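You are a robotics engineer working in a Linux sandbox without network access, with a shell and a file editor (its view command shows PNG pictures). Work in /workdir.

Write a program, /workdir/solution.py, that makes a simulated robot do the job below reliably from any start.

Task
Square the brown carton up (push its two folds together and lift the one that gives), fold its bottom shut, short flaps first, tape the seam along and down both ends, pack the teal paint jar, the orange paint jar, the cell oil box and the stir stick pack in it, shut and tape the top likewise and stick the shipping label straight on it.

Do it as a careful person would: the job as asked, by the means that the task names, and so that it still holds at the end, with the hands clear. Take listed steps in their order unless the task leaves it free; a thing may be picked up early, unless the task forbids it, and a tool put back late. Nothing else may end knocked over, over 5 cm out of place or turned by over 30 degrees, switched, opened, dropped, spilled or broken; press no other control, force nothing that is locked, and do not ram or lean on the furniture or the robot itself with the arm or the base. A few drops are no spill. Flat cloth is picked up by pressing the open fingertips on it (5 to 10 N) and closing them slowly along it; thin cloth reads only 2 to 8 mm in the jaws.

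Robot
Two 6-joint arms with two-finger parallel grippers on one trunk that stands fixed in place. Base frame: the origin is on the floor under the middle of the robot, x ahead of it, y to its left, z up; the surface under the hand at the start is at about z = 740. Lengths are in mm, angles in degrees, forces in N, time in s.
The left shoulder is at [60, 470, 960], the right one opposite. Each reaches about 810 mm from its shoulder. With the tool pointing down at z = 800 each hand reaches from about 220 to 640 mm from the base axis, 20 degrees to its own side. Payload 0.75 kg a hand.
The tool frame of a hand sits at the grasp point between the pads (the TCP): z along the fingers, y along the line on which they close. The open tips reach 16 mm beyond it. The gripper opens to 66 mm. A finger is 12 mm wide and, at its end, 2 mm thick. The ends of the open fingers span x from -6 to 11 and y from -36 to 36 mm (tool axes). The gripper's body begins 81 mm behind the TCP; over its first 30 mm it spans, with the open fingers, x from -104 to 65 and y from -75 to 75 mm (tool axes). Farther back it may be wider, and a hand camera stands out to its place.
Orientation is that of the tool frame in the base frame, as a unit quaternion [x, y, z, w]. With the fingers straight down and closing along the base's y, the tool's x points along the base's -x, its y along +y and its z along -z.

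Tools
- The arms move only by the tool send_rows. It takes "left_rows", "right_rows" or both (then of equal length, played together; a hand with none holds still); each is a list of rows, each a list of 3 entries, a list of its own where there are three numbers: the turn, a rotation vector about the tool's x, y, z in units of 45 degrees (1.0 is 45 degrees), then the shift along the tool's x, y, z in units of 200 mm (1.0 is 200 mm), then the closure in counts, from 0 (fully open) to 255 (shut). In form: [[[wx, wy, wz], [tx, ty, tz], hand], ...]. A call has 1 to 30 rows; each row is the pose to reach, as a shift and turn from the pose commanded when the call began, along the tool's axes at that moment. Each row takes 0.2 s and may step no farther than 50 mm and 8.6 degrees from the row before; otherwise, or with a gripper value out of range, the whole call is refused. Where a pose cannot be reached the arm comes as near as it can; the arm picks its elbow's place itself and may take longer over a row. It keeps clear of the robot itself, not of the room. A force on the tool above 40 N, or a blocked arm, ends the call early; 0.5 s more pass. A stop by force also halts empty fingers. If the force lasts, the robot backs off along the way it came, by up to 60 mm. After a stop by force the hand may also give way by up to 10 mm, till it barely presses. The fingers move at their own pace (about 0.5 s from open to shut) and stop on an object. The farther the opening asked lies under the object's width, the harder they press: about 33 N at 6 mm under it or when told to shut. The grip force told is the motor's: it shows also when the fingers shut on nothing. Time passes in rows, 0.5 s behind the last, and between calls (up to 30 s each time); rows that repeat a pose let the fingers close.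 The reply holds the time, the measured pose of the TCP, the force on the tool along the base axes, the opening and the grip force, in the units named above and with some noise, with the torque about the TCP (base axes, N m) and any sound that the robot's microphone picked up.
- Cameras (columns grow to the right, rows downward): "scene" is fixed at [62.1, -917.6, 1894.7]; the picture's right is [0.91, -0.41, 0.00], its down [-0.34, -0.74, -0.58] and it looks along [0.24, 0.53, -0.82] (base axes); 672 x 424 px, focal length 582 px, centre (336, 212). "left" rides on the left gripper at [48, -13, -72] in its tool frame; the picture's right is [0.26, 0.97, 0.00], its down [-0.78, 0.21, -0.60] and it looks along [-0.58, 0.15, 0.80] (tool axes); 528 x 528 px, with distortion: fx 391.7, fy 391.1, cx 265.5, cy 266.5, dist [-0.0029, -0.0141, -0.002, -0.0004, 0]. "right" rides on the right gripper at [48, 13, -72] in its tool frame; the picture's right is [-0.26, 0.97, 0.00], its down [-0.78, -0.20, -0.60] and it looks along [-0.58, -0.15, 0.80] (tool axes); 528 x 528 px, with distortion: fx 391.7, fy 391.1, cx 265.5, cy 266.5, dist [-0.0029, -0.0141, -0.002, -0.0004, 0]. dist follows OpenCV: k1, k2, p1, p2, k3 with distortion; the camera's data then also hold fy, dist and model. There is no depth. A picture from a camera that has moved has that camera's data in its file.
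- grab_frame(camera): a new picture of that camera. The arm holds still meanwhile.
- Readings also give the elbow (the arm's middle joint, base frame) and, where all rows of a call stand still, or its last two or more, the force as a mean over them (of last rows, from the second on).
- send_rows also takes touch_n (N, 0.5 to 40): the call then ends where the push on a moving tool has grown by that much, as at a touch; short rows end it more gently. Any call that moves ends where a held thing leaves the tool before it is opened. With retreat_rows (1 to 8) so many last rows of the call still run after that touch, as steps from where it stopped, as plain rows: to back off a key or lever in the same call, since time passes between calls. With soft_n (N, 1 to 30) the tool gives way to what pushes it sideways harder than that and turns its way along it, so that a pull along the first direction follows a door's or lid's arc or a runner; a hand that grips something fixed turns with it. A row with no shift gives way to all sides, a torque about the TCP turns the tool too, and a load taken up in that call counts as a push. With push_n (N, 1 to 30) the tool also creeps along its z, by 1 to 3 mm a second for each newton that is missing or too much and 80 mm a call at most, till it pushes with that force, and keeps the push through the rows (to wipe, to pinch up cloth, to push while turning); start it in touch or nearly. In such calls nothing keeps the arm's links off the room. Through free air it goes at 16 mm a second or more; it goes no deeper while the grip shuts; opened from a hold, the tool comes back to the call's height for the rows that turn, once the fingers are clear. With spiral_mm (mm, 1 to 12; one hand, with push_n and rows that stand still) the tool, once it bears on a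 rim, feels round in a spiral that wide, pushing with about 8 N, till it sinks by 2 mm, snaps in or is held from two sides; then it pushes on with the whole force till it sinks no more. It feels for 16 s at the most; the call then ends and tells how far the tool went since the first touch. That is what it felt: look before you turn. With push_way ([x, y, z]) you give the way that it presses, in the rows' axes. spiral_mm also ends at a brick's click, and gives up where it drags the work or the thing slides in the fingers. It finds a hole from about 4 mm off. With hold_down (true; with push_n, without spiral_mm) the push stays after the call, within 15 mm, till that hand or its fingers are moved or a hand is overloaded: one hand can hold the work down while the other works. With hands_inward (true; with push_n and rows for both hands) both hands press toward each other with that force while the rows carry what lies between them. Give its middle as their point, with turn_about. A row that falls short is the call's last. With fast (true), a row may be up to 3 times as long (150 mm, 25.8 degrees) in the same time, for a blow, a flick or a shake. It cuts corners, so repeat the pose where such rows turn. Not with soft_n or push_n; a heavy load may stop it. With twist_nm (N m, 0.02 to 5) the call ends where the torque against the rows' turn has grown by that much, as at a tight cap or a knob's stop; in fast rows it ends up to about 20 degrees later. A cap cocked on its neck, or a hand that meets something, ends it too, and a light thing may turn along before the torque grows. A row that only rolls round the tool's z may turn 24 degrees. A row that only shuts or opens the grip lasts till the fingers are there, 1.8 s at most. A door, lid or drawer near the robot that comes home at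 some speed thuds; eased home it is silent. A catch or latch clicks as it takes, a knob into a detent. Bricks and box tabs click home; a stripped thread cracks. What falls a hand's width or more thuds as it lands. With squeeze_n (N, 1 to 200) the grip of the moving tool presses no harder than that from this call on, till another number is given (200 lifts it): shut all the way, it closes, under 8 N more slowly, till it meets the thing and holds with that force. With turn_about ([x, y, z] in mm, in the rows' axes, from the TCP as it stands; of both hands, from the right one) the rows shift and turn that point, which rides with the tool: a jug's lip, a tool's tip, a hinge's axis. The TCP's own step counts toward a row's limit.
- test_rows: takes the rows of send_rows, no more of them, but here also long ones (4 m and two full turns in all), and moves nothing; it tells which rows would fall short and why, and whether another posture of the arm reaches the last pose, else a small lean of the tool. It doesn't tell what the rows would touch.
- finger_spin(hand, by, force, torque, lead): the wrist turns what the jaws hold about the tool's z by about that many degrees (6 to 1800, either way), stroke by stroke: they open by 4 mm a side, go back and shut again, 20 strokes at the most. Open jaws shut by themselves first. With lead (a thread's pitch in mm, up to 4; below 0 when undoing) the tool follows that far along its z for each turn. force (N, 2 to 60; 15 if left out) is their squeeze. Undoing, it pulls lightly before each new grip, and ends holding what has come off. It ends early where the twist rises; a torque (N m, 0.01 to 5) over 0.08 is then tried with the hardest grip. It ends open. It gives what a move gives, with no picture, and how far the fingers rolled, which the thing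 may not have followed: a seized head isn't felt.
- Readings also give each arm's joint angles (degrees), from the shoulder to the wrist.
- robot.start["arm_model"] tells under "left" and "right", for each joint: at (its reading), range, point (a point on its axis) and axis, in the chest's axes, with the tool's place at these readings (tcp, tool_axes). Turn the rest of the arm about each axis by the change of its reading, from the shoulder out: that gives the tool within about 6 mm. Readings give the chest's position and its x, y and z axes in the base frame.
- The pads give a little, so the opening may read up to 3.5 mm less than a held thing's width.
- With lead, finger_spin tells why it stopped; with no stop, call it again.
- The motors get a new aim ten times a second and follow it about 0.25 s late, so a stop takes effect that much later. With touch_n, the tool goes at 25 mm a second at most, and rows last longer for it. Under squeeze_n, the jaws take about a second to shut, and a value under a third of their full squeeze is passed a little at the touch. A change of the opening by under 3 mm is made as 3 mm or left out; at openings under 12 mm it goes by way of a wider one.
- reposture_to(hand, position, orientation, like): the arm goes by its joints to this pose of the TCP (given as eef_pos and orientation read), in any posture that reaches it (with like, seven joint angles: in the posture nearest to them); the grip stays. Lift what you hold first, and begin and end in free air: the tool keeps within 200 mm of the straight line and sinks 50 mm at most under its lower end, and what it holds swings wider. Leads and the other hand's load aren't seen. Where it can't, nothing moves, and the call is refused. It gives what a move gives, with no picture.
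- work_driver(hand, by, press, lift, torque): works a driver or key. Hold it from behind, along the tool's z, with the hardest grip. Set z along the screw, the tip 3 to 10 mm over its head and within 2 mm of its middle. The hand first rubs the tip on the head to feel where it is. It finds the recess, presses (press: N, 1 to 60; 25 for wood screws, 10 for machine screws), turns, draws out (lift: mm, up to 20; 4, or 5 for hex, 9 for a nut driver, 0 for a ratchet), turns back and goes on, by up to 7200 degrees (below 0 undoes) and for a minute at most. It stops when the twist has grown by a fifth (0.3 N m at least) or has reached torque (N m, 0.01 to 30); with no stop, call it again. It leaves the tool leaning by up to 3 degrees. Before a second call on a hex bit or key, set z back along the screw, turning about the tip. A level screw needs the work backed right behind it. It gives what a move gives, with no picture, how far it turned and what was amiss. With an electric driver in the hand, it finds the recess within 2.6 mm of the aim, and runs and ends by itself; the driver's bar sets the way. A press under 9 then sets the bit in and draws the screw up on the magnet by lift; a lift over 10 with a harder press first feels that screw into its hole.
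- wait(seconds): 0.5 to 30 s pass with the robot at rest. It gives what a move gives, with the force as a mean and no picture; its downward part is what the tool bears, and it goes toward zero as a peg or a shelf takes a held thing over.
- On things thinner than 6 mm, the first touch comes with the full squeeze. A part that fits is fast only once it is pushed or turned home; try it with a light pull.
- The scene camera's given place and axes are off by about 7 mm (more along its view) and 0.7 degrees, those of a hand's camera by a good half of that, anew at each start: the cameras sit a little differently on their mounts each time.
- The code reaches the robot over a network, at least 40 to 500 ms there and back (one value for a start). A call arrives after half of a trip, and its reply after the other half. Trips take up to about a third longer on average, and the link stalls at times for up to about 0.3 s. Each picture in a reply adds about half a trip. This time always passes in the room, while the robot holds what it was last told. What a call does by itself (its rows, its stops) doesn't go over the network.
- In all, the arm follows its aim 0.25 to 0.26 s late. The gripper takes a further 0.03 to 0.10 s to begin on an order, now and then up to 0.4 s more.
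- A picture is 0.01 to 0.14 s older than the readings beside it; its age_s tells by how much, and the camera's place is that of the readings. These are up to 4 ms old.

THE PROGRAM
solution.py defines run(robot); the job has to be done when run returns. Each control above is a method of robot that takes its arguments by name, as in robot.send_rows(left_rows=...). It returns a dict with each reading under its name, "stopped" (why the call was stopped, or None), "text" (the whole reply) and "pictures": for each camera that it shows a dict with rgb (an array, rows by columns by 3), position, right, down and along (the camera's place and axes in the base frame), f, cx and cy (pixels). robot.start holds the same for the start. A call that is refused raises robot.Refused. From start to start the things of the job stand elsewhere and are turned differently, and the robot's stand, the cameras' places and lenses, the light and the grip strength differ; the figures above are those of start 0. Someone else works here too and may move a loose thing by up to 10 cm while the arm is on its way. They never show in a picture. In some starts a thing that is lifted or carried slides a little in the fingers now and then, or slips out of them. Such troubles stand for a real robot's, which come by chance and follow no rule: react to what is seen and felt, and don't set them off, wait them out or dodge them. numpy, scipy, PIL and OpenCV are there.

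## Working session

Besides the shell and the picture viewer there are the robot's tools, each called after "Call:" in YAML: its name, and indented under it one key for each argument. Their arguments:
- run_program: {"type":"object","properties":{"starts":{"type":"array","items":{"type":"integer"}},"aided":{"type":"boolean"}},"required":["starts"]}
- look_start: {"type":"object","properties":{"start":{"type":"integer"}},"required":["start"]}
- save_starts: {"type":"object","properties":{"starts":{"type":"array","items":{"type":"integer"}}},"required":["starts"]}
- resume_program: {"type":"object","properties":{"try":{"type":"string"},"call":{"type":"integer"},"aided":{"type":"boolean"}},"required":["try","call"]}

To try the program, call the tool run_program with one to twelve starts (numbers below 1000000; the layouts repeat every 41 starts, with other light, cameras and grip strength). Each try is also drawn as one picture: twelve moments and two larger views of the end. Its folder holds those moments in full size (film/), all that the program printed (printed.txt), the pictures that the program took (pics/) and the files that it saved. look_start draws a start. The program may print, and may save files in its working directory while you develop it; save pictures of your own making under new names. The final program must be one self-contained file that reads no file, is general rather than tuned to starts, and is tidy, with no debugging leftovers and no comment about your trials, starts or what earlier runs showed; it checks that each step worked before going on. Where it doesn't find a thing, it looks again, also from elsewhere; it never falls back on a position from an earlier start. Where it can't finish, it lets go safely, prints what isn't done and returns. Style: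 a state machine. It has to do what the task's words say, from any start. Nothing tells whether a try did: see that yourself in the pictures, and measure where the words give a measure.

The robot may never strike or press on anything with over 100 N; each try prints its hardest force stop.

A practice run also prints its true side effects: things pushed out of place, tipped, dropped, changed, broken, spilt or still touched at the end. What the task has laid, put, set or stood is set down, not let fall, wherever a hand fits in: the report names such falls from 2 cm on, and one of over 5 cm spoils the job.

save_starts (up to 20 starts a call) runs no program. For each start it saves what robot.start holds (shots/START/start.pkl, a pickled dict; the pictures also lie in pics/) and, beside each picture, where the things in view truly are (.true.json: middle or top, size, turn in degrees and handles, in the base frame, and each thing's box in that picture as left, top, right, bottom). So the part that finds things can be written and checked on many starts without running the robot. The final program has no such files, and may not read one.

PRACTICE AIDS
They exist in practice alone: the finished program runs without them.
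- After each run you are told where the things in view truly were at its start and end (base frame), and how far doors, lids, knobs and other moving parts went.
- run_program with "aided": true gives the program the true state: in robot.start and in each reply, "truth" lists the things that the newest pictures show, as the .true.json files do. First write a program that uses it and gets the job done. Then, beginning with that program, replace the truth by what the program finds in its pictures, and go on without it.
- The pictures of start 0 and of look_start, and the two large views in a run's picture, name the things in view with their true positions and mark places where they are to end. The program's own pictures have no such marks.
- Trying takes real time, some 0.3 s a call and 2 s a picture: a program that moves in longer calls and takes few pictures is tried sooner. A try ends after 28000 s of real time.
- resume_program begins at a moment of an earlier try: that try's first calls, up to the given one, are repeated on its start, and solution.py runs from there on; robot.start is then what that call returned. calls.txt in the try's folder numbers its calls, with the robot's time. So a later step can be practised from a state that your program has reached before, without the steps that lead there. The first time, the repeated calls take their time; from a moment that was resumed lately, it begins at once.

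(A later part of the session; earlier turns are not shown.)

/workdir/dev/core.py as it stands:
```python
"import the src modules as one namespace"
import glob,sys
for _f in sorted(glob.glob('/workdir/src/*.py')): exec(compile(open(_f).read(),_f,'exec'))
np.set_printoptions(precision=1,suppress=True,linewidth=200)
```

```bash
cd /workdir && cat src/10_arm.py src/20_rig.py src/25_route.py
```

```text
# ---------------------------------------------------------------- the arms

OPEN, SHUT = 0, 255
JOINT_LOW = vec(-172, -100, 5, -172, -102, -172)
JOINT_HIGH = vec(172, 68, 175, 172, 123, 172)
COMPLIANCE = vec(.8, .127, .155, .88, .38, 2.9)     # degrees per N m of load
OWN_SAG = vec(0, .18, .08, .6, .4, .2)              # per N m of own weight
FRICTION = vec(.08, .33, .36, .17, .18, .2)         # degrees of dead band
GEAR_FRICTION = vec(0, .06, .02, 0, 0, 0)           # more per N m
UPPER_ARM, FOREARM, HAND, CRANK = 305.94, 300.0, 199.9, 11.31
TOOL_AXES = aim(0, 0)
PLATFORM = Block(Pose(np.zeros(3), np.eye(3)), vec(195, 999, 833))  # robot's stand


def closure(gap):
    """The gripper value for an opening in mm."""
    return int(np.clip(255 * (1 - gap / 66), OPEN, SHUT))


class Arm:
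    """One arm. Its joint angles and poses are true ones: read plus offset."""

    def __init__(self, name):
        self.name = name
        self.side = 1 if name == "right" else -1
        self.shoulder = vec(60, -470 * self.side, 960)
        self.offset = np.zeros(6)
        self.mount_error = np.zeros(6)
        self.bias = np.zeros(6)         # lead learnt from the last errors
        self.push = np.zeros(3)         # force that the hand is to exert
        self.lean = np.zeros(6)         # the way each joint last turned
        self.grip = OPEN
        self.sent = None                # the command that rows start from
        self.goal = None                # joint angles aimed at
        self.obstacles = [PLATFORM]
        self.carry()

    def carry(self, weight=0.0, centre=(0, 0, 0), outline=()):
        """Note what is held; its centre and outline are in the tool's axes."""
        self.load, self.held = (weight, centre), list(outline)
        self.pusher = np.zeros(3)       # the point that exerts the push

    def read(self, reply):
        name = self.name
        raw = np.delete(reply[name + "_joint angles"], 2)
        self.told = Pose(vec(*reply[name + "_eef_pos"]), Rotation.from_quat(
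            reply[name + "_orientation"]).as_matrix())
        self.q = self.nearby(raw, self.told) + self.offset
        self.pose = self.forward(self.q)
        self.force = vec(*reply[name + "_ft_force"])
        self.gap = reply[name + "_finger_gap"]

    def nearby(self, q, pose):
        """Joint angles next to q that put the tool at the pose."""
        here, jacobian = self.forward(q), self.jacobian(q)
        miss = np.r_[np.degrees(pose.p - here.p) / 1000,
                     rotvec(pose.R @ here.R.T)]
        return q + np.linalg.solve(
            jacobian.T @ jacobian + 1e-3 * np.eye(6), jacobian.T @ miss)

    def links(self, q):
        """The joints' axes, a point on each, and the tool's pose."""
        waist = rot_z(self.side * q[0])
        elbow = self.shoulder + waist @ rot_y(q[1]) @ vec(60, 0, 300)
        forearm = waist @ rot_y(q[1] + q[2] - 90)
        wrist = elbow + FOREARM * forearm[:, 0]
        rolled = forearm @ rot_x(self.side * q[3])
        hand = rolled @ rot_y(q[4]) @ rot_x(self.side * q[5])
        axes = np.array([self.side * UP, waist[:, 1], waist[:, 1],
                         self.side * forearm[:, 0], rolled[:, 1],
                         self.side * hand[:, 0]])
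        points = np.array([self.shoulder] * 2 + [elbow] + [wrist] * 3)
        return axes, points, Pose(wrist + HAND * hand[:, 0], hand @ TOOL_AXES)

    def forward(self, q):
        return self.links(q)[2]

    def jacobian(self, q, point=None):
        """Shift (m) of a point on the tool and its turn, per joint radian."""
        axes, points, tool = self.links(q)
        lever = ((tool.p if point is None else point) - points) / 1000
        return np.c_[np.cross(axes, lever), axes].T

    def postures(self, pose):
        """The joint angles, with the wrist either way, that reach a pose."""
        wrist = pose.p - HAND * pose.R[:, 2] - self.shoulder
        c = (wrist @ wrist - UPPER_ARM ** 2 - FOREARM ** 2) / (
            2 * UPPER_ARM * FOREARM)
        if abs(c) > 1:
            return []
        bend = np.degrees(np.arccos(c))
        rise = (azimuth([norm(wrist[:2]), wrist[2]])
                + azimuth([UPPER_ARM + FOREARM * c, FOREARM * sin(bend)]))
        m = (rot_z(azimuth(wrist)) @ rot_y(bend - rise)).T @ pose.R \
            @ TOOL_AXES.T
        pitch = np.degrees(np.arccos(np.clip(m[0, 0], -1, 1)))
        found = [vec(self.side * azimuth(wrist), 90 - CRANK - rise,
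                     bend + CRANK,
                     self.side * azimuth([-s * m[2, 0], s * m[1, 0]]),
                     s * pitch,
                     self.side * azimuth([s * m[0, 2], s * m[0, 1]]))
                 for s in (1, -1)]
        return [q for q in found if self.margin(q) >= 0]

    def margin(self, q):
        """How far the nearest joint is from its limit."""
        raw = q - self.offset
        return min((raw - JOINT_LOW).min(), (JOINT_HIGH - raw).min())

    def follow(self, q, poses):
        """Joint angles along the poses, going on from q; None if it jumps."""
        path = []
        for pose in poses:
            options = self.postures(pose)
            if not options:
                return None
            best = min(options, key=lambda x: np.abs(x - q).sum())
            if np.abs(best - q).max() > (50 if abs(q[4]) > 8 else 100):
                return None
            path.append(best)
            q = best
        return path

    def command(self, q):
        """The pose to ask for so that the arm rests at q and pushes so."""
        axes, points, tool = self.links(q)
        elbow, wrist = points[2:4]

        def torque(weight, centre):
            return np.cross(centre - points, -weight * UP / 1000).dot(
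                axes.T).diagonal()

        upper = torque(7.8, (self.shoulder + 3 * elbow) / 4)
        lower = torque(7.2, .4 * elbow + .6 * wrist)
        own = (upper * (np.arange(6) < 2) + lower * (np.arange(6) < 3)
               + torque(7, tool.at((-8, 0, -113))))
        held = torque(self.load[0], tool.at(self.load[1]))
        friction = FRICTION + GEAR_FRICTION * np.abs(own + held)
        pushing = self.push @ self.jacobian(q, tool.at(self.pusher))[:3]
        return self.forward(
            q - self.offset + self.bias + friction * self.lean - OWN_SAG * own
            + COMPLIANCE * (pushing - held))

    def give_up(self):
        """Aim at where the arm is, with no lead."""
        self.bias, self.lean = np.zeros((2, 6))
        self.goal, self.push = self.q, np.zeros(3)
        self.sent = self.command(self.q)

    @property
    def target(self):
        return self.forward(self.goal)

    @property
    def tips(self):
        return self.pose.at((0, 0, 16))

    @property
    def lag(self):
        """How far the fingertips are from their aim."""
        return norm(self.tips - self.target.at((0, 0, 16)))


def spread(waypoints, mm, deg):
    """Poses in small steps along lists of waypoints that are run together."""
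    rows = []
    for i in range(max(map(len, waypoints)) - 1):
        legs = [(w[min(i, len(w) - 1)], w[min(i + 1, len(w) - 1)])
                for w in waypoints]
        length = max(np.max(np.divide(a.apart(b), (mm, deg))) for a, b in legs)
        steps = max(1, int(np.ceil(length - 1e-6)))
        rows += [[a.toward(b, k / steps) for a, b in legs]
                 for k in range(1, steps + 1)]
    return [list(path) for path in zip(*rows)]


def eased(start, path):
    """The joint path with shorter steps at both of its ends."""
    before = path[-2] if len(path) > 1 else start
    first = [start + .4 * (path[0] - start)] if len(path) > 1 else []
    last = [before + share * (path[-1] - before) for share in (.55, .85, 1)]
    return first + path[:-1] + last


# ---------------------------------------------------------------- moving

class Stopped(Trouble):
    """A move was ended early."""


class Rig:
    """Both arms, driven to true poses."""

    def __init__(self, robot):
        self.robot = robot
        self.left, self.right = self.arms = Arm("left"), Arm("right")
        self.scene_error = np.zeros(6)
        self.greys = {}
        self.heard = []
        self.take(robot.start)
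        for arm in self.arms:
            arm.sent, arm.goal = arm.told, arm.q
            arm.mount = arm.told.inverse().then(
                camera_pose(robot.start["pictures"][arm.name]))

    def take(self, reply):
        self.reply = reply
        self.heard.append(str(reply.get("heard") or ""))
        for arm in self.arms:
            arm.read(reply)
        return reply

    def call(self, control, **arguments):
        try:
            return self.take(getattr(self.robot, control)(**arguments))
        except self.robot.Refused as refusal:
            raise Stopped(refusal) from None

    def wait(self):
        self.call("wait", seconds=.5)

    def anchor(self, arm):
        """Command the present pose absolutely, so that rows start from it."""
        arm.give_up()
        try:
            self.call("reposture_to", hand=arm.name, position=arm.sent.p.tolist(),
                      orientation=Rotation.from_matrix(arm.sent.R).as_quat().tolist(),
                      like=np.insert(arm.goal - arm.offset, 2, 0).tolist())
        except Stopped:
            arm.sent = arm.told

    def play(self, paths, push=None, relax=False, **options):
        """Run joint paths of equal length, {arm: [angles]}, together.

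        push, {arm: force}, is built up on the way; relax lets former pushes
        and the learnt lead die away.
        """
        commands = []
        for arm, path in paths.items():
            poses, bias, before = [arm.sent], arm.bias, arm.push
            after = (push or {}).get(arm, before * (not relax))
            for k, q in enumerate(path, 1):
                share = k / len(path)
                arm.lean = np.clip(arm.lean + (q - arm.goal) / .1, -1, 1)
                arm.bias = bias * (1 - share * relax)
                arm.push = before + share * (after - before)
                arm.goal = q
                poses.append(arm.command(q))
            commands.append(poses)
        commands = spread(commands, 48, 8.3)
        for first in range(0, len(commands[0]), 30):
            rows = {}
            for arm, poses in zip(paths, commands):
                poses = poses[first:first + 30]
                steps = [arm.sent.inverse().then(pose) for pose in poses]
                rows[arm.name + "_rows"] = [
                    [(rotvec(s.R) / 45).tolist(), (s.p / 200).tolist(),
                     arm.grip] for s in steps]
                arm.sent = poses[-1]
            reply = self.call("send_rows", **rows, **options)
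            if reply["stopped"] or "out of reach" in reply["text"]:
                for arm in self.arms:
                    self.anchor(arm)
                raise Stopped(reply["stopped"] or "a pose was out of reach")

    def plan(self, left, right, mm, deg):
        """Joint paths along straight lines through the waypoints."""
        ways = {arm: [arm.target] + ([way] if isinstance(way, Pose) else way)
                for arm, way in zip(self.arms, (left, right)) if way}
        paths = {}
        for arm, poses in zip(ways, spread(list(ways.values()), mm, deg)):
            start = arm.follow(arm.q, [arm.target])
            arm.goal = start[0] if start else arm.goal
            paths[arm] = arm.follow(arm.goal, poses)
            if paths[arm] is None:
                raise Trouble(f"the {arm.name} arm cannot follow its path")
        joints = np.hstack([[arm.goal] + path for arm, path in paths.items()])
        joints = np.vstack([
            np.linspace(a, b, 2 + int(np.abs(b - a).max() / (1.5 * deg)))[1:]
            for a, b in zip(joints, joints[1:])])
        return dict(zip(paths, map(list, np.hsplit(joints, len(paths)))))

    def move(self, left=None, right=None, mm=30, deg=7, relax=True, **options):
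        """Go through a pose or a list of poses with either arm or both."""
        paths = self.plan(left, right, mm, deg)
        self.play({arm: eased(arm.goal, path) for arm, path in paths.items()},
                  relax=relax, **options)

    def go(self, arm, way, **options):
        self.move(**{arm.name: way}, **options)

    def learn(self, arm, gain, keep_push=False):
        """Add a share of the joints' errors to the lead. With keep_push, what
        would change the force of the push is left out."""
        error = arm.goal - arm.q
        if np.abs(error[[3, 5]]).max() > 12:
            wrong = arm.pose.inverse().then(arm.target)
            error = arm.nearby(arm.q, arm.pose.then(wrong)) - arm.q
        if keep_push and arm.push.any():
            load = arm.push @ arm.jacobian(arm.q, arm.pose.at(arm.pusher))[:3]
            give = COMPLIANCE * load
            error = error - give * (load @ error) / (load @ give)
        overshot = error * arm.lean < -.12
        arm.lean = np.where(np.abs(error) > .12, np.sign(error), arm.lean)
        arm.bias = arm.bias + gain * error * np.where(overshot, .5, 1)

    def settle(self, *arms, within=1.8, tries=1, gain=.9):
        """Close in on the poses aimed at."""
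        for _ in range(tries):
            off = [arm for arm in arms if arm.lag > within]
            if not off:
                return
            for arm in off:
                self.learn(arm, gain)
            self.play({arm: [arm.goal] * 2 for arm in off})

    def reach(self, arm, way, **options):
        self.go(arm, way, **options)
        self.settle(arm)

    def track(self, left=None, right=None, gain=.7, limit=26, mm=20, push=None):
        """Follow poses one by one against loads; False if they are too great."""
        ways = {arm: way for arm, way in zip(self.arms, (left, right)) if way}
        for i in range(max(map(len, ways.values()))):
            step = [way and way[min(i, len(way) - 1)] for way in (left, right)]
            self.play(self.plan(*step, mm, 6), push)
            if any(norm(arm.force) > limit or arm.lag > 25 for arm in ways):
                return False
            for arm in ways:
                self.learn(arm, gain)
        return True

    def grip(self, arm, value, **options):
        """Move the fingers, and wait until they are there or stand still."""
        arm.grip = value
        for _ in range(3):
            before = arm.gap
            self.play({arm: [arm.goal] * 3}, **options)
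            if abs(closure(arm.gap) - value) < 14 or abs(arm.gap - before) < 1.5:
                return

    def swing(self, left=None, right=None):
        """Go to postures by the joints."""
        goals = {arm: q for arm, q in zip(self.arms, (left, right))
                 if q is not None}
        steps = 1 + int(max(np.abs((q - arm.goal) / (4, 4, 4, 6, 6, 7)).max()
                            for arm, q in goals.items()))
        self.play({arm: eased(arm.goal, [
            arm.goal + (q - arm.goal) * k / steps for k in range(1, steps + 1)])
            for arm, q in goals.items()}, relax=True)
        for arm, q in goals.items():
            if arm.pose.apart(arm.target)[0] > 20:
                self.anchor(arm)
                self.play({arm: eased(arm.goal, [q])})

    def look(self, arm=None):
        """A picture from an arm's camera, or from the scene camera."""
        name = arm.name if arm else "scene"
        view = View(self.robot.grab_frame(camera=name)["pictures"][name], arm)
        view.correct(self.scene_error if arm is None
                     else np.r_[arm.offset, arm.mount_error])
        view.grey = self.greys.get(arm)
        return view


# ---------------------------------------------------------------- routes

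HAND_POINTS = np.array(
    [(x, y, z) for x, half, depths in (
        (-22, 75, (-81, -111)), (22, 75, (-81, -111)), (65, 28, (-81, -111)),
        (-104, 25, (-81, -130)), (-63, 25, (-81, -130)),
        (-32, 42, (-140, -220)), (32, 42, (-140, -220)), (0, 36, (16,)))
     for y in (-half, half) for z in depths], float)
BODY_POINTS = HAND_POINTS[HAND_POINTS[:, 2] < 0]


def headroom(arm, q, heaps):
    """How far the hand and what it holds stay above the platform, the things
    on the table, the leaflet behind them, and heaps (centre, radius)."""
    points = arm.forward(q).at(np.vstack([HAND_POINTS, *arm.held]))
    floor = np.maximum(TABLE + np.where(points[:, 0] < 215, 97, 80),
                       TABLE + 2 * (points[:, 0] - 610))
    for centre, radius in heaps:
        outside = np.maximum(0, norm((points - centre)[:, :2], axis=1) - radius)
        floor = np.maximum(floor, centre[2] - 3 * outside)
    return (points[:, 2] - floor).min()


def branches(arm, poses):
    """(margin, first posture) for the ways to run through the poses."""
    dense = spread([[poses[0]] + list(poses)], 25, 6)[0]
    swept = np.vstack([pose.at(BODY_POINTS) for pose in dense])
    room = min(block.clearance(swept) for block in arm.obstacles)
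    found = []
    for q in arm.postures(poses[0]):
        path = arm.follow(q, dense)
        if path and room > 0:
            found.append((min(min(arm.margin(x), abs(x[4]) + 3,
                                  x[2] - CRANK - 5, room) for x in path), q))
    return found


def ease(arm, *options):
    """The margin with which an arm can run through the best list of poses."""
    return max([margin for poses in options
                for margin, _ in branches(arm, poses)], default=-1)


def choose(arm, options, enough=15):
    """The list of poses, and its first posture, that suits the arm best."""
    rated = [(min(margin, enough) - .02 * np.abs(q - arm.goal).sum() - .3 * i,
              i, q) for i, poses in enumerate(options)
             for margin, q in branches(arm, poses)]
    if not rated:
        raise Trouble(f"out of the {arm.name} arm's reach")
    _, i, q = max(rated, key=lambda entry: entry[0])
    return options[i], q


def route(arm, goal, heaps):
    """Postures by which the arm swings to the goal and keeps its headroom."""
    def lifted(q, by):
        return q + vec(0, -.55, -.3, 0, 0, 0) * by

    need = min(10, headroom(arm, arm.goal, heaps) - 8,
               headroom(arm, goal, heaps) - 8)
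    middle = (arm.goal + goal) / 2
    ways = [[]] + [[lifted(middle, by)] for by in (10, 20, 35)] + [
        [lifted(arm.goal, by), lifted(goal, by)] for by in (10, 20, 35, 50)]
    for way in ways:
        stops = [arm.goal] + way + [goal]
        if all(headroom(arm, q, heaps) >= need and arm.margin(q) >= 0
               for a, b in zip(stops, stops[1:])
               for q in np.linspace(a, b, 12)):
            return stops[1:]
    raise Trouble(f"no free way for the {arm.name} arm")
```

```bash
cd /workdir && cat src/40_vision.py; cat dev/exp.py dev/hook.py; cat dev/ed.py; cat dev/build.sh
```

```text
# ---------------------------------------------------------------- seeing

# A colour is a hue, its tolerance, and the least saturation.
BROWN, TAPE, RED = (33, 14, .27), (32, 12, .58), (2, 12, .4)
TEAL, ORANGE = (204, 22, .38), (22, 11, .55)
PURPLE, YELLOW = (268, 30, .2), (53, 11, .35)
WHITE = None
OVEREXPOSED = 245

# parts(*values) gives the corners of convex parts, about the thing's middle on
# the table. It is found at x, y, yaw and these values, and looks the same when
# it is turned by its period. Its play is how far x, y and yaw may be off.
Shape = namedtuple("Shape", "name colour period parts play",
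                   defaults=[(60, 60, 25)])
Fit = namedtuple("Fit", "quality values")


def grid(height, step):
    """Points over the part of the table that matters."""
    x, y = np.mgrid[160:780:step, -900:500:step]
    return np.stack([x, y, np.full(x.shape, TABLE + height)], -1)


def sample(image, pixels, outside=0):
    where = np.clip(pixels, -9, 9999).astype(np.float32)
    return cv2.remap(image, where.reshape(len(where), -1, 2), None,
                     cv2.INTER_LINEAR, borderValue=outside
                     ).reshape(pixels.shape[:-1] + image.shape[2:])


def table_shown(view):
    """The colours that a picture has where the table is."""
    return sample(view.rgb, view.pixels(grid(0, 12)[12:39, 15:92])).reshape(-1, 3)


def table_colour(views):
    """The colour in which a camera shows the grey table."""
    colours = np.vstack([table_shown(view) for view in views]).astype(float)
    colours = colours[colours.min(1) > .5 * np.percentile(colours.min(1), 97)]
    blueness = colours[:, 2] / colours[:, 0]
    return np.median(colours[blueness >= np.percentile(blueness, 40)], axis=0)


@lru_cache(64)
def likeness(view, colour):
    """Where a picture has a colour, from 0 to 1, and where it is so dark that
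    it may show the robot."""
    rgb = np.minimum(view.rgb / view.grey, OVEREXPOSED / view.grey.max())
    hue, saturation, value = cv2.split(cv2.cvtColor(
        cv2.GaussianBlur(rgb.astype(np.float32), (0, 0), .9), cv2.COLOR_RGB2HSV))
    if colour is WHITE:
        like = np.clip(1.1 * value * (1 - saturation) - .55, 0, 1)
        return (cv2.morphologyEx(like, cv2.MORPH_CLOSE, np.ones((7, 7))),
                (value < .15).astype(np.float32))
    like = (np.clip(.5 + (colour[1] - np.abs(wrap(hue - colour[0]))) / 6, 0, 1)
            * np.clip(.5 + (saturation - colour[2]) / .18, 0, 1)
            * np.clip(value * saturation / .04 - 1.5, 0, 1))
    return like, ((value < .42) & (like < .5)).astype(np.float32)


def frame(values, height=0):
    """The axes of a thing at x, y and yaw, so high above the table."""
    return Pose(vec(*values[:2], TABLE + height), rot_z(values[2]))


def placed(shape, values):
    return list(map(frame(values).at, shape.parts(*values[3:])))


def outline(view, parts):
    """Points on the parts' common outline in a picture, each as weights of all
    their corners, and the outward normals there."""
    corners = view.pixels(np.vstack(parts))
    size = view.rgb.shape[1::-1]
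    basis = np.eye(len(corners))
    weights, normals, hulls = [], [], []
    for own in np.split(np.arange(len(corners)),
                        np.cumsum([len(part) for part in parts])[:-1]):
        ring = own[cv2.convexHull(corners[own].astype(np.float32),
                                  returnPoints=False).ravel()]
        sides = corners[np.roll(ring, -1)] - corners[ring]
        lengths = norm(sides, axis=1) + 1e-9
        outward = sides[:, ::-1] * (1, -1) / lengths[:, None]
        side, share = np.divmod(np.interp(
            np.arange(2, min(lengths.sum(), 6000), 5),
            np.r_[0, lengths.cumsum()], np.arange(len(ring) + 1)), 1)
        side = side.astype(int)
        weights.append(basis[ring[side]] * (1 - share[:, None])
                       + basis[np.roll(ring, -1)[side]] * share[:, None])
        normals.append(outward[side])
        hulls.append((outward, (outward * corners[ring]).sum(1)))
    weights, normals = np.vstack(weights), np.vstack(normals)
    beside = weights @ corners + 4 * normals
    keep = ((beside > 4) & (beside + 5 < size)).all(1) & (corners.min() > -1e4)
    for outward, offsets in hulls:
        keep &= (beside @ outward.T > offsets).any(1)
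    return weights[keep], normals[keep]


def edges(view, shape, values, reach):
    """For the points of a shape's outline that are not hidden: how far out its
    colour ends within reach (NaN if not), in mm; that distance's rates of
    change with the values; and the pixels per mm."""
    parts = placed(shape, values)
    weights, normals = outline(view, parts)
    if not len(weights):
        return np.zeros((0, len(values) + 2))
    points = weights @ np.vstack(parts)
    pixels = view.pixels(points)
    zoom = view.lens[0, 0] / view.pose.local(points)[:, 2]
    rates = np.transpose([
        ((view.pixels(weights @ np.vstack(placed(shape, values + step)))
          - pixels) * normals).sum(1) / zoom / .1
        for step in .1 * np.eye(len(values))])
    far = int(min(reach * zoom.max(), 90)) + 2
    like, dark = (sample(image, pixels[:, None] + normals[:, None]
                         * np.arange(-far - 4, far + 5)[:, None], outside)
                  for image, outside in zip(likeness(view, shape.colour), (0, 1)))
    fall = (like[:, 2:-6] - like[:, 6:-2]) * (dark[:, 8:] < .5)
    offsets = np.arange(-far, far + 1) / zoom[:, None]
    rated = fall * (fall > .3) * (1 - (offsets / (reach + 2 / zoom[:, None])) ** 2)
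    near = np.abs(np.arange(2 * far + 1) - rated.argmax(1)[:, None]) <= 3
    mass = np.maximum(fall, 0) ** 2 * near + 1e-12
    found = np.where(rated.max(1) > 0, (mass * offsets).sum(1) / mass.sum(1),
                     np.nan)
    return np.c_[found, rates, zoom][dark[:, [far, far + 8]].max(1) < .5]


def fit(shape, guess, views, reach=30, doubt=2.5):
    """Fit a shape's outline to pictures. The quality is the share of the
    outline that then lies on an edge; 0 if its place stays in more doubt."""
    values = np.array(guess, float)
    prior = vec(*shape.play, *[5] * (len(values) - 3)) ** -2
    for span in np.geomspace(reach, 3, 7):
        table = np.vstack([edges(view, shape, values, span) for view in views])
        seen = table[~np.isnan(table[:, 0])]
        found, rates, zoom = seen[:, 0], seen[:, 1:-1], seen[:, -1]
        step = np.zeros(len(values))
        for scale in (span, span / 2, span / 3):
            weight = .3 / (1 + zoom ** -2) / (
                1 + ((found - rates @ step) / scale) ** 2) ** 2
            normal = rates.T * weight @ rates + np.diag(prior)
            step = np.linalg.solve(normal, rates.T * weight @ found
                                   - prior * (values - guess))
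        values += step
    sure = np.linalg.inv(normal).diagonal()[:2].max() < doubt ** 2
    return Fit(sure * np.sum(np.abs(found - rates @ step) < 2 + 1 / zoom)
               / (len(table) + 8), values)


def best_of(fits):
    return max(fits, key=lambda found: found.quality)


def from_above(views, colour, places):
    """How much the pictures agree that places have a colour."""
    total, count = np.zeros((2,) + places.shape[:-1], np.float32)
    for view in views:
        like, dark = likeness(view, colour)
        pixels = view.pixels(places)
        total += sample(like, pixels)
        count += 1 - sample(dark, pixels, 1)
    return total / np.maximum(count, 1)


def search(shape, views, *values, near=None, step=4):
    """The best fit of a shape anywhere, or near a place."""
    height = np.vstack(shape.parts(*values))[:, 2].max()
    places = grid(height, step)
    plan = from_above(views, shape.colour, places)
    half = int(norm(np.vstack(shape.parts(*values))[:, :2], axis=1).max()
               / step) + 5
    yaws, scores = np.arange(0, shape.period, 8), []
    for yaw in yaws:
        mask = np.zeros((2 * half + 1,) * 2, np.float32)
        for part in placed(shape, (0, 0, yaw, *values)):
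            cv2.fillConvexPoly(mask, cv2.convexHull(
                np.rint(part[:, 1::-1] / step + half).astype(np.int32)), 1)
        rim = cv2.dilate(mask, np.ones((9, 9))) - mask
        scores.append(cv2.filter2D(plan, -1, mask / mask.sum() - rim / rim.sum(),
                                   borderType=cv2.BORDER_CONSTANT))
    if near is not None:
        scores = (np.array(scores) * (norm(places[..., :2] - near[:2], axis=-1) < 150)
                  - .2 * (abs(wrap(yaws - near[2], shape.period)) > 45)[:, None, None])
    best = np.max(scores, 0)
    fits = []
    for _ in range(5):
        cell = np.unravel_index(best.argmax(), best.shape)
        guess = *places[cell][:2], yaws[np.argmax(scores, 0)[cell]], *values
        if best[cell] > .15:
            found = fit(shape, guess, views, max(20, height / 5))
            fits.append((found.quality + best[cell], found))
        best[norm(places - places[cell], axis=-1) < 40] = 0
    return max(fits, key=lambda entry: entry[0], default=(0, Fit(0, None)))[1]



def table_edge(views):
    """The x at which the table begins: it is brighter than the floor."""
    places = grid(0, 3)[12:62, 100:350]
    light = np.max([sample((view.rgb / view.grey).max(2), view.pixels(places))
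                    for view in views], 0)
    rise = np.median(light[3:] - light[:-3], axis=1)
    return places[rise.argmax() + 2, 0, 0]


def slits(views, flat, along):
    """How dark a line across the flat carton's flaps is, so far along it."""
    s, w = np.meshgrid(along + np.arange(-8, 9), np.r_[-120:-60:4, 60:120:4])
    points = frame(flat, 10).at(np.stack([s, w, 0 * s], -1))
    light = np.array([sample(view.rgb[:, :, 0], view.pixels(points))
                      for view in views], float)
    beside = light[:, :, [0, -1]].min(2)
    return np.mean((beside > 60) * (beside - light.min(2)) / (beside + 1), 1).max()

from hook import *
FIRST=None; LAST=None
def run(robot):
    j=begin(robot); D.top=True; D.tries=3
    steps(j,FIRST or getattr(j,'state','calibrate'),LAST)
"dev only: logging, truth, resume"
import sys,glob,json,pickle,os; sys.path.insert(0,'/workdir/dev')
from core import *
import core
class D: yaw=0; n=0; T={}; verbose=True; log={}; job=None; moved=()
def P(*a):
    with open('log.txt','a') as f: print(*a,file=f)
def I(v): return '['+' '.join('%d'%round(x) for x in v)+']'
def key(r): return (r.get('t'),tuple(r['left_eef_pos']),tuple(r['right_eef_pos']))
def truth(r):
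    for t in r.get('truth') or []:
        if not t.get('fixed'):
            t['fixed']=1
            for k in('centre','top'):
                if k in t: t[k]=list(rot_z(D.yaw)@t[k])
            if 'yaw' in t: t['yaw']+=D.yaw
        t['n']=D.n; D.T[t['name'].replace('brown carton ','')]=t
def angles(full=False):
    T={n:t for n,t in D.T.items() if t['n']==D.n}
    g=lambda n:('%d'%T[n]['now'] if n in T else '-')
    w=[T[n]['now'] if n!='back wall' else 180-T[n]['now'] for n in ('left wall','right wall','back wall') if n in T]
    o='W'+('%d'%w[0] if w else '-')
    for e in ('bottom','top')[:1+(full or getattr(D,'top',False))]:
        s=','.join(g(f'{a} {e} flap') for a in ('left','right','front','back'))
        if s.strip('0,-'): o+=' '+e[0].upper()+':'+s
    if 'inside' in T and (full or getattr(D,'inside',False)): o+=' in'+I(T['inside']['top']+[T['inside']['yaw']])
    return o
class Proxy:
    def __init__(s,robot): s._r=robot; s.start=robot.start; s.Refused=robot.Refused
    def __getattr__(s,name):
        f=getattr(s._r,name)
        def call(**kw):
            r=f(**kw)
            if name=='test_rows': return r
            D.n+=1; truth(r)
            if name=='grab_frame':
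                c=kw['camera']; pic=r['pictures'][c]; D.last=f'L{D.n:03d}_{c}'
            if r.get('heard'): P('    heard',D.n,r['heard'])
            if 'out of reach' in r.get('text',''): P('    SHORT',D.n,[l[:200] for l in r['text'].split('\n') if 'out of reach' in l])
            if r.get('stopped'): P('    STOPPED',D.n,r['stopped'][:100])
            return r
        return call
Rig.__getstate__=lambda s:{k:v for k,v in s.__dict__.items() if k not in('robot','reply')}
def save(rig):
    D.log[key(rig.reply)]=pickle.dumps((D.job,D.n,D.T,{k:v for k,v in rig.reply.items() if k!='pictures'}))
    with open('states.bin','ab') as f: pickle.dump((D.n,key(rig.reply),D.log[key(rig.reply)]),f)
def load(f):
    out=[]
    with open(f,'rb') as fh:
        while True:
            try: out.append(pickle.load(fh))
            except Exception: return out
def wrapm(name,after):
    f=getattr(Rig,name)
    def g(s,*a,**k):
        try: r=f(s,*a,**k); return r
        finally: after(s,a,locals().get('r'))
    setattr(Rig,name,g)
def dry(): return getattr(D,"dry",False)
def after_play(s,a,r):
    save(s); D.played=D.n
    if D.verbose: P(f'#{D.n}',' '.join(f"{m.name[0]} {I(m.tips)} e{I(m.tips-m.target.at((0,0,16)))} F{I(m.force)} g{m.gap:.0f}" for m in a[0]),angles())
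def after_look(s,a,v):
    if v is None: return
    cv2.imwrite(D.last+'.png',v.rgb[:,:,::-1]); d=dict(v.__dict__); d.pop('rgb'); d['arm']=v.arm and v.arm.name; d['truth']=[t for t in D.T.values() if t['n']==D.n]; d['arms']=[(m.q,m.gap) for m in s.arms]; d['state']=getattr(D.job,'state',None)
    pickle.dump(d,open(D.last+'.pkl','wb'))
wrapm('play',after_play); wrapm('wait',lambda s,a,r:save(s)); wrapm('look',after_look)
class Holder: pass
def begin(robot,make=None):
    "the job object: new, or restored from the moment that is resumed"
    px=Proxy(robot); r=robot.start
    if r['t']>0:
        best=(1e9,None,None); k0=key(r)
        for f in sorted(glob.glob('/workdir/runs/*/states.bin'),reverse=True)[:80]:
            for n,k,v in load(f):
                d=abs(k[0]-k0[0])*2+np.abs(vec(*k[1],*k[2])-vec(*k0[1],*k0[2])).sum()
                if d<best[0]-1e-6 or (f==best[1] and abs(d-best[0])<1e-6): best=(d,f,v)
            if best[0]<1e-6: break
        D.job,D.n,D.T,_=pickle.loads(best[2])
        px.start=dict(r,pictures=pickle.load(open('/workdir/shots/0/start.pkl','rb'))['pictures'])
        if not isinstance(D.job,Job):
            old=D.job.rig; D.job=Job(px); D.job.rig=old; D.job.left,D.job.right=old.arms
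        for k,v in Job(px).__dict__.items(): D.job.__dict__.setdefault(k,v)
        for a in D.job.rig.arms:
            for k,v in Arm(a.name).__dict__.items(): a.__dict__.setdefault(k,v)
        D.job.rig.robot=px; D.job.rig.take(r); P('resumed from',best[1],D.n,'dist %.1f'%best[0])
    elif make: D.job=make(px)
    else: D.job=Job(px)
    truth(r); return D.job
def view(f):
    "a saved look"
    f=f[:-4] if f[-4]=='.' else f; v=View.__new__(View); v.__dict__.update(pickle.load(open(f+'.pkl','rb'))); v.rgb=np.ascontiguousarray(cv2.imread(f+'.png')[:,:,::-1]); v.file=f
    if hasattr(v,'dist'): v.rgb=cv2.undistort(v.rgb,v.lens,v.dist)
    v.arm=v.arm and Arm(v.arm); return v
core.P=P
def _print(*a):
    import traceback; e=sys.exc_info()[2]
    P('! TROUBLE',D.n,*a,[f.filename.split('/')[-1][:2]+':%d'%f.lineno for f in traceback.extract_tb(e) if 'src' in f.filename][1:5] if e else '')
core.print=_print
def tlook(job):
    v=D.verbose; job.rig.look(); return D.T
def wall_angle():
    c=[(t['n'],t['now'] if n!='back wall' else 180-t['now']) for n,t in D.T.items() if n in('left wall','right wall','back wall')]
    return max(c)[1]
def parts(): P('    ',{k.replace(' wall',''):I(v['centre']) for k,v in D.T.items() if 'wall' in k and v['n']>=D.n-1})
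def flaps(e='bottom'): return [D.T[f'{a} {e} flap']['now'] for a in ('left','right','front','back')]
def gunlog():
    j=D.job; t=D.T.get('red tape gun'); R=j.right
    if not t or t['n']!=D.n or not R.held: return ''
    hd=rot_z(D.yaw)@vec(*t['handles'][0]); d=unit(vec(*t['centre'])-hd); G0=R.pose.R@GRIP.R.T
    gz=unit(G0[:,2]-d*(d@G0[:,2])); G=np.c_[d,np.cross(gz,d),gz]@rot_z(-10.2); r=hd+G@ROLLER; b=j.box; A=np.c_[b.along,b.across,UP]
    return ' roller'+I((r-b.centre)@A)+' e%.0f'%np.degrees(np.arctan2(-G[2,0],-G[:,0]@b.along))+' turn%s'%rotvec(G0.T@G)[1:].round(1)+' bite'+I((R.pose.p-hd)@G)+' F'+I(R.force@A)+' g%.1f'%R.gap
def after_play2(s,a,r):
    if getattr(D,'gun',0): P(f'#{D.n}',gunlog(),' '.join(f"{m.name[0]} e{I((m.tips-m.target.at((0,0,16)))@np.c_[D.job.box.along,D.job.box.across,UP])}" for m in a[0]),angles())
wrapm('play',after_play2)
def why(arm,poses):
    m=Arm.margin; Arm.margin=lambda s,q:0
    qs=[(arm.postures(p) or [np.zeros(6)])[0] for p in poses]; Arm.margin=m
    for k in range(6): P('!',arm.name[0],'q%d'%(k+1),I(np.array(qs)[:,k]))
core.why=why
def goodslog():
    b=D.job.box; P('   ',[(g.name[:4],I((vec(*t['centre'])-b.centre)@np.c_[b.along,b.across]),t['foot_top_z'][0],t['tilt'],round(t['yaw'])) for g in GOODS for t in [D.T[g.name]] if t['n']>D.n-3 and t['centre'][1]<30],angles())

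def true_values(shape,v):
    n=shape.name; T=D.T
    try:
        if n in('flat carton','opened carton'):
            t=T['inside']; return [*(vec(*t['top'])+rot_z(t['yaw'])@vec(75,44.5,0))[:2],t['yaw'],wall_angle()][:len(v)]
        if n=='carton':
            t=T['inside']; assert t['n']>D.n-6; W=wall_angle(); u=heading(t['yaw']); bot=D.job.box.top>TABLE+150; nn=np.cross(UP,u)*(1 if bot else -1)
            c=vec(*t['top'])+75*cos(W)*u+75*(sin(W)-1)*nn
            return [*c[:2],t['yaw']]
        t=T[{'label':'shipping label','tape gun':'red tape gun'}.get(n,n)]
        return [*(t['handles'][0] if 'gun' in n else t['centre'])[:2],t['yaw']+90*('oil' in n or 'label' in n)]
    except Exception: return None
def versus(shape,v):
    t=true_values(shape,v)
    if t is None: return ''
    d=vec(*v[:len(t)])-t; d[2]=wrap(d[2],90 if shape is BOARD else shape.period); d[:2]-=getattr(D.job,'dshift',0); return 'd'+I(d)
fit0=core.fit
def fit1(*a,**k): r=fit0(*a,**k); D.q.append(r.quality); return r
core.fit=fit1; D.q=[]
def wrapj(name):
    f=getattr(Job,name)
    def g(j,shape,*a,**k):
        D.q=[]; r=None
        try: r=f(j,shape,*a,**k); return r
        finally: P(f'  {name[:3]} #{D.n}',shape.name[:6],'q'+','.join('%d'%(100*q) for q in D.q),*(() if r is None else (I(r),versus(shape,r),angles(True).split(' in')[0] if shape.name=='carton' and name=='locate' else '')))
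    setattr(Job,name,g)
wrapj('locate'); wrapj('confirm')
adj0=core.adjust
def adj1(v):
    r=adj0(v); lv=np.arange(-8,7.1,.25); z=r[3][:,2]-TABLE
    P('  cal agree %.2f sd %.2f'%(r[2],r[1][[0,3,4,12,15,16]].max()),'table %.1f'%lv[np.exp(-((z[:,None]-lv)/1.5)**2).sum(0).argmax()]); return r
core.adjust=adj1
def steps(job,first,last=None):
    s=first; tr=Counter()
    while s:
        job.state=s; save(job.rig); P(f'== {s} @{getattr(D,"played",D.n)}'); nxt=step(job,s,tr)
        if s=='survey' and D.T and nxt not in(s,None):
            sh=[FLAT,BOARD,LABEL]+[good_shape(g,8) for g in GOODS]; job.dshift=np.mean([job.seen[x.name][:2]-true_values(x,[0]*3)[:2] for x in sh],0); P('  shift',I(job.dshift),'spot',I(job.spot))
        if s.startswith(('pack','fold top s')) and D.T and not dry(): job.rig.look(job.right); goodslog()
        if s==last or tr[s]>=getattr(D,'tries',9): break
        s=nxt
    if not s: let_go(job)
    job.rig.wait(); P('END',D.n)
Good.__new__.__defaults__=(0,)
def looks(run,n,k=3,back=5):
    import re
    return [view(f) for f in [f for f in sorted(glob.glob(f'/workdir/runs/{run}*/L*.png')) if n-back<=int(re.search(r'L(\d+)',f)[1])<=n][-k:]]
def overlay(V,shape,val,out='/workdir/dev/a.png',scale=1):
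    ims=[]
    for v in V:
        im=v.rgb[:,:,::-1].copy(); parts=placed(shape,val); w,_=outline(v,parts)
        for p in v.pixels(w@np.vstack(parts)): cv2.circle(im,tuple(np.rint(p*8).astype(int)),6,(0,255,0),-1,shift=3)
        ims.append(cv2.resize(im,None,fx=scale*528/im.shape[0],fy=scale*528/im.shape[0],interpolation=cv2.INTER_AREA))
    cv2.imwrite(out,np.hstack(ims))

ra0=core.roll_along
sg0=core.sight_gun
def sg1(job):
    D.q=[]; g=None
    try: g=sg0(job); return g
    finally:
        b=job.box; A=np.c_[b.along,b.across,UP]
        P('   sight',D.n,'q'+','.join('%d'%(100*q) for q in D.q),*(() if g is None else ('tilt %.1f'%rotvec(g.R@GRIP.R.T)[1],I(g.p-GRIP.p),'roller',I((job.right.pose.at(g.local(ROLLER))-b.centre-vec(*getattr(job,'dshift',(0,0)),0))@A))),'true',gunlog()[:45])
core.sight_gun=sg1
def ra1(job,grip,way):
    ra0(job,grip,way)
    if len(way)>1: P('   gun',D.n,gunlog(),angles())
core.roll_along=ra1
def sub(f,a,b,n=1):
    import glob
    f=glob.glob(f'/workdir/src/{f}*')[0] if '/' not in f else f
    s=open(f).read(); assert a in s,(f,a); open(f,'w').write(s.replace(a,b,n))
def put(f,name,text):
    "replace the top-level def/class `name` (or method 'Class.name') by text"
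    import glob,ast
    f=glob.glob(f'/workdir/src/{f}*')[0] if '/' not in f else f
    s=open(f).read(); body=ast.parse(s).body
    for part in name.split('.'):
        node=[n for n in body if getattr(n,'name',None)==part][0]; body=node.body
    L=s.split('\n'); a=min([node.lineno]+[d.lineno for d in node.decorator_list])-1; b=node.end_lineno
    if not text.strip():
        while b<len(L)-1 and not L[b].strip(): b+=1
    open(f,'w').write('\n'.join(L[:a]+(text.strip('\n').split('\n') if text.strip() else [])+L[b:]))
#!/bin/bash
# build.sh final|dev
cd /workdir
if [ "$1" = final ]; then python3 - <<'P'
import glob
open('/workdir/solution.py','w').write('\n\n\n'.join(open(f).read().strip('\n') for f in sorted(glob.glob('/workdir/src/*.py')))+'\n')
P
python3 -m pyflakes solution.py 2>/dev/null; python3 -c "import solution"; wc solution.py; else cp dev/stub.py solution.py; fi
```

```bash
cd /workdir && cat dev/dry2.py; cat dev/guns.json | head -c 2500; ls runs 2>/dev/null | tail -15; ls
```

```text
#!/usr/bin/env python3
# usage: dry2.py [-u STATE] layouts... : kinematic run of the whole state machine with ideal vision; prints failures and small clearances
import os; os.environ['OMP_NUM_THREADS']=os.environ['OPENBLAS_NUM_THREADS']='1'
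import sys,json,pickle,traceback; sys.path.insert(0,'/workdir/dev')
from core import *
import core
import layouts
SITES=json.load(open('/workdir/dev/sites.json')); R0=pickle.load(open('/workdir/shots/0/start.pkl','rb'))
class G: pass
class Fake:
    class Refused(Exception): pass
    def __init__(s): s.start=R0; s.r=dict(R0,stopped=None,heard=None,text='')
    def send_rows(s,**kw):
        G.calls+=1
        for a in G.job.rig.arms:
            h=a.name; q=a.goal; p=a.forward(q)
            s.r[h+'_eef_pos']=p.p.tolist(); s.r[h+'_orientation']=Rotation.from_matrix(p.R).as_quat().tolist(); s.r[h+'_joint angles']=np.insert(q,2,0).tolist(); s.r[h+'_ft_force']=[0,0,0]; s.r[h+'_finger_gap']=66*(1-a.grip/255)
        return s.r
    def reposture_to(s,**kw): return s.r
    def wait(s,**kw): return s.r
def note(k,v,lim):
    if v<lim:
        fr=[x for x in traceback.extract_stack() if '/src/7' in x.filename or '/src/68' in x.filename]
        k=(f'{fr[-1].name[:9]}{fr[-1].lineno}' if fr else G.state,k); G.low[k]=min(G.low.get(k,99),v)
def boxdist(pts,pose,lo,hi):
    l=pose.local(pts); return np.maximum(vec(*lo)-l,l-vec(*hi)).max(1).min()
DENSE=np.vstack([HAND_POINTS,[(x,y,z) for x in(-22,22) for y in(-37,0,37) for z in(-81,-111)],[(-65,y,-81) for y in(-25,25)]]); DENSE=DENSE[DENSE[:,2]<0]
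def points(a,q):
    g=33*(1-a.grip/255)+2; ax,pt,tool=a.links(q)
    return tool.at(np.vstack([DENSE,[(0,y*(g+t),z) for y in(-1,1) for z,t in((16,0),(-30,14))],*a.held])),np.linspace(pt[2],pt[3],6)
play0=Rig.play
def play(s,paths,*a,**k):
    j=G.job
    for i in range(len(next(iter(paths.values())))):
        P={m:points(m,paths[m][i] if m in paths else m.goal) for m in s.arms}
        (pl,fl),(pr,fr)=P.values(); d=lambda a,b:norm(a[:,None]-b,axis=2).min()
        note('arms',min(d(pl,pr),d(pl,fr)-30,d(fl,pr)-30),14)
        for m in paths:
            p=P[m][0]; n=m.name[0]
            note(n+'plat',PLATFORM.clearance(p),6); note(n+'table',p[:len(DENSE),2].min()-TABLE,6)
            note(n+'joint',m.margin(paths[m][i]),3.5); note(n+'elbow',paths[m][i][2]-CRANK,14)
            if 'label' not in G.state: note(n+'label',boxdist(p,frame(j.seen['label']),(-57,-59,0),(86,59,76)),8)
            if not any(w in G.state for w in('pack','clear','top','label','restore')): note(n+'goods',boxdist(p,frame(j.seen[BOARD.name]),(-88,-88,0),(88,88,50)),4)
    return play0(s,paths,*a,**k)
Rig.play=play; Rig.look=lambda s,arm=None:setattr(G,'pics',G.pics+1)
core.fit=lambda shape,guess,views,*a:Fit(1+(shape.name=='carton' and 'tape' in G.state and guess[-1]>80 and any(f.line.startswith('require(min') for f in traceback.extract_stack())),np.array(guess,float))
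core.require=lambda ok,msg:None
core.shows_tape=lambda *a:True; core.table_edge=lambda v:G.edge; core.slits=lambda v,f,a:-a
core.search=lambda shape,views,*v,**k:Fit(1,G.true[shape.name].copy())
core.from_above=lambda views,colour,places:np.ones(np.shape(places)[:-1])
loc0=Job.locate
def loc(j,shape,guess,*a,**k):
    if os.environ.get('V') and G.state=='bring carton': G.path+=' '+str(np.rint(guess).astype(int))
    return loc0(j,shape,guess,*a,**k)
Job.locate=loc
def one(s):
    G.path=str(np.rint(SITES[s]['flat']).astype(int)) if os.environ.get('V') else ''
    T=layouts.layout(s); S=SITES[s]; G.edge=max(S['e']+12,228); G.calls=G.pics=0; G.low={}
    t=T.get('red tape gun') or dict(handles=[[358,-620,777]],yaw=0)
    G.true={'flat carton':vec(*S['flat']),'order board':vec(*S['board'],5),'label':vec(*S['label']),'tape gun':vec(*t['handles'][0][:2],t['yaw'])}
    for g,p in zip(GOODS,((-50,55),(50,55),(-65,-45),(38,-45))): G.true[g.name]=vec(*frame(S['board']).at((*p,0))[:2],S['board'][2]+90*('oil' in g.name))
    j=G.job=Job(Fake()); j.seen=dict(G.true); err=''
    for a in j.rig.arms: a.goal=a.q=PARK; a.sent=a.command(PARK)
    G.state='survey'
    while G.state and G.state!=UNTIL:
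        try: STATES[G.state].action(j)
        except Exception as e: err=f'FAIL {G.state}: {e!r} '+str([(f.filename.split('/')[-1][:2],f.lineno) for f in traceback.extract_tb(e.__traceback__)][1:4]); break
        G.state=STATES[G.state].then
    return f'{s} x{j.spot[0]:.0f} c{G.calls} p{G.pics} '+' '.join(f"{a}:{b}={v:.0f}" for (a,b),v in G.low.items())+' '+err+G.path
if __name__=='__main__':
    a=sys.argv[1:]; UNTIL=None
    if a[:1]==['-u']: UNTIL=a[1]; a=a[2:]
    import multiprocessing as mp
    with mp.Pool(2) as p:
        for l in p.imap(one,[int(x) for x in a] or range(41)): print(l,flush=True)
{"34": [364.0, -726.0, -5.0], "7": [358.0, -578.0, -12.0], "13": [378.0, -585.0, 0.0], "27": [346.0, -774.0, 8.0], "17": [365.0, -694.0, 18.0], "1": [375.0, -659.0, -4.0], "22": [355.0, -630.0, -2.0], "10": [337.0, -537.0, 11.0], "0": [369.0, -679.0, -6.0], "24": [359.0, -762.0, 8.0], "33": [370.0, -748.0, 23.0], "4": [399.0, -611.0, 18.0], "2": [352.0, -732.0, 2.0], "38": [403.0, -653.0, 14.0]}119_start89
119_start92
119_start95
120_start115
121_start102
122_start109
122_start115
122_start116
122_start82
122_start84
122_start86
122_start87
122_start92
122_start95
122_start99
dev
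pics
runs
shots
solution.py
src
src_ctx10
src_ctx11
src_ctx12
src_ctx9
start0
```

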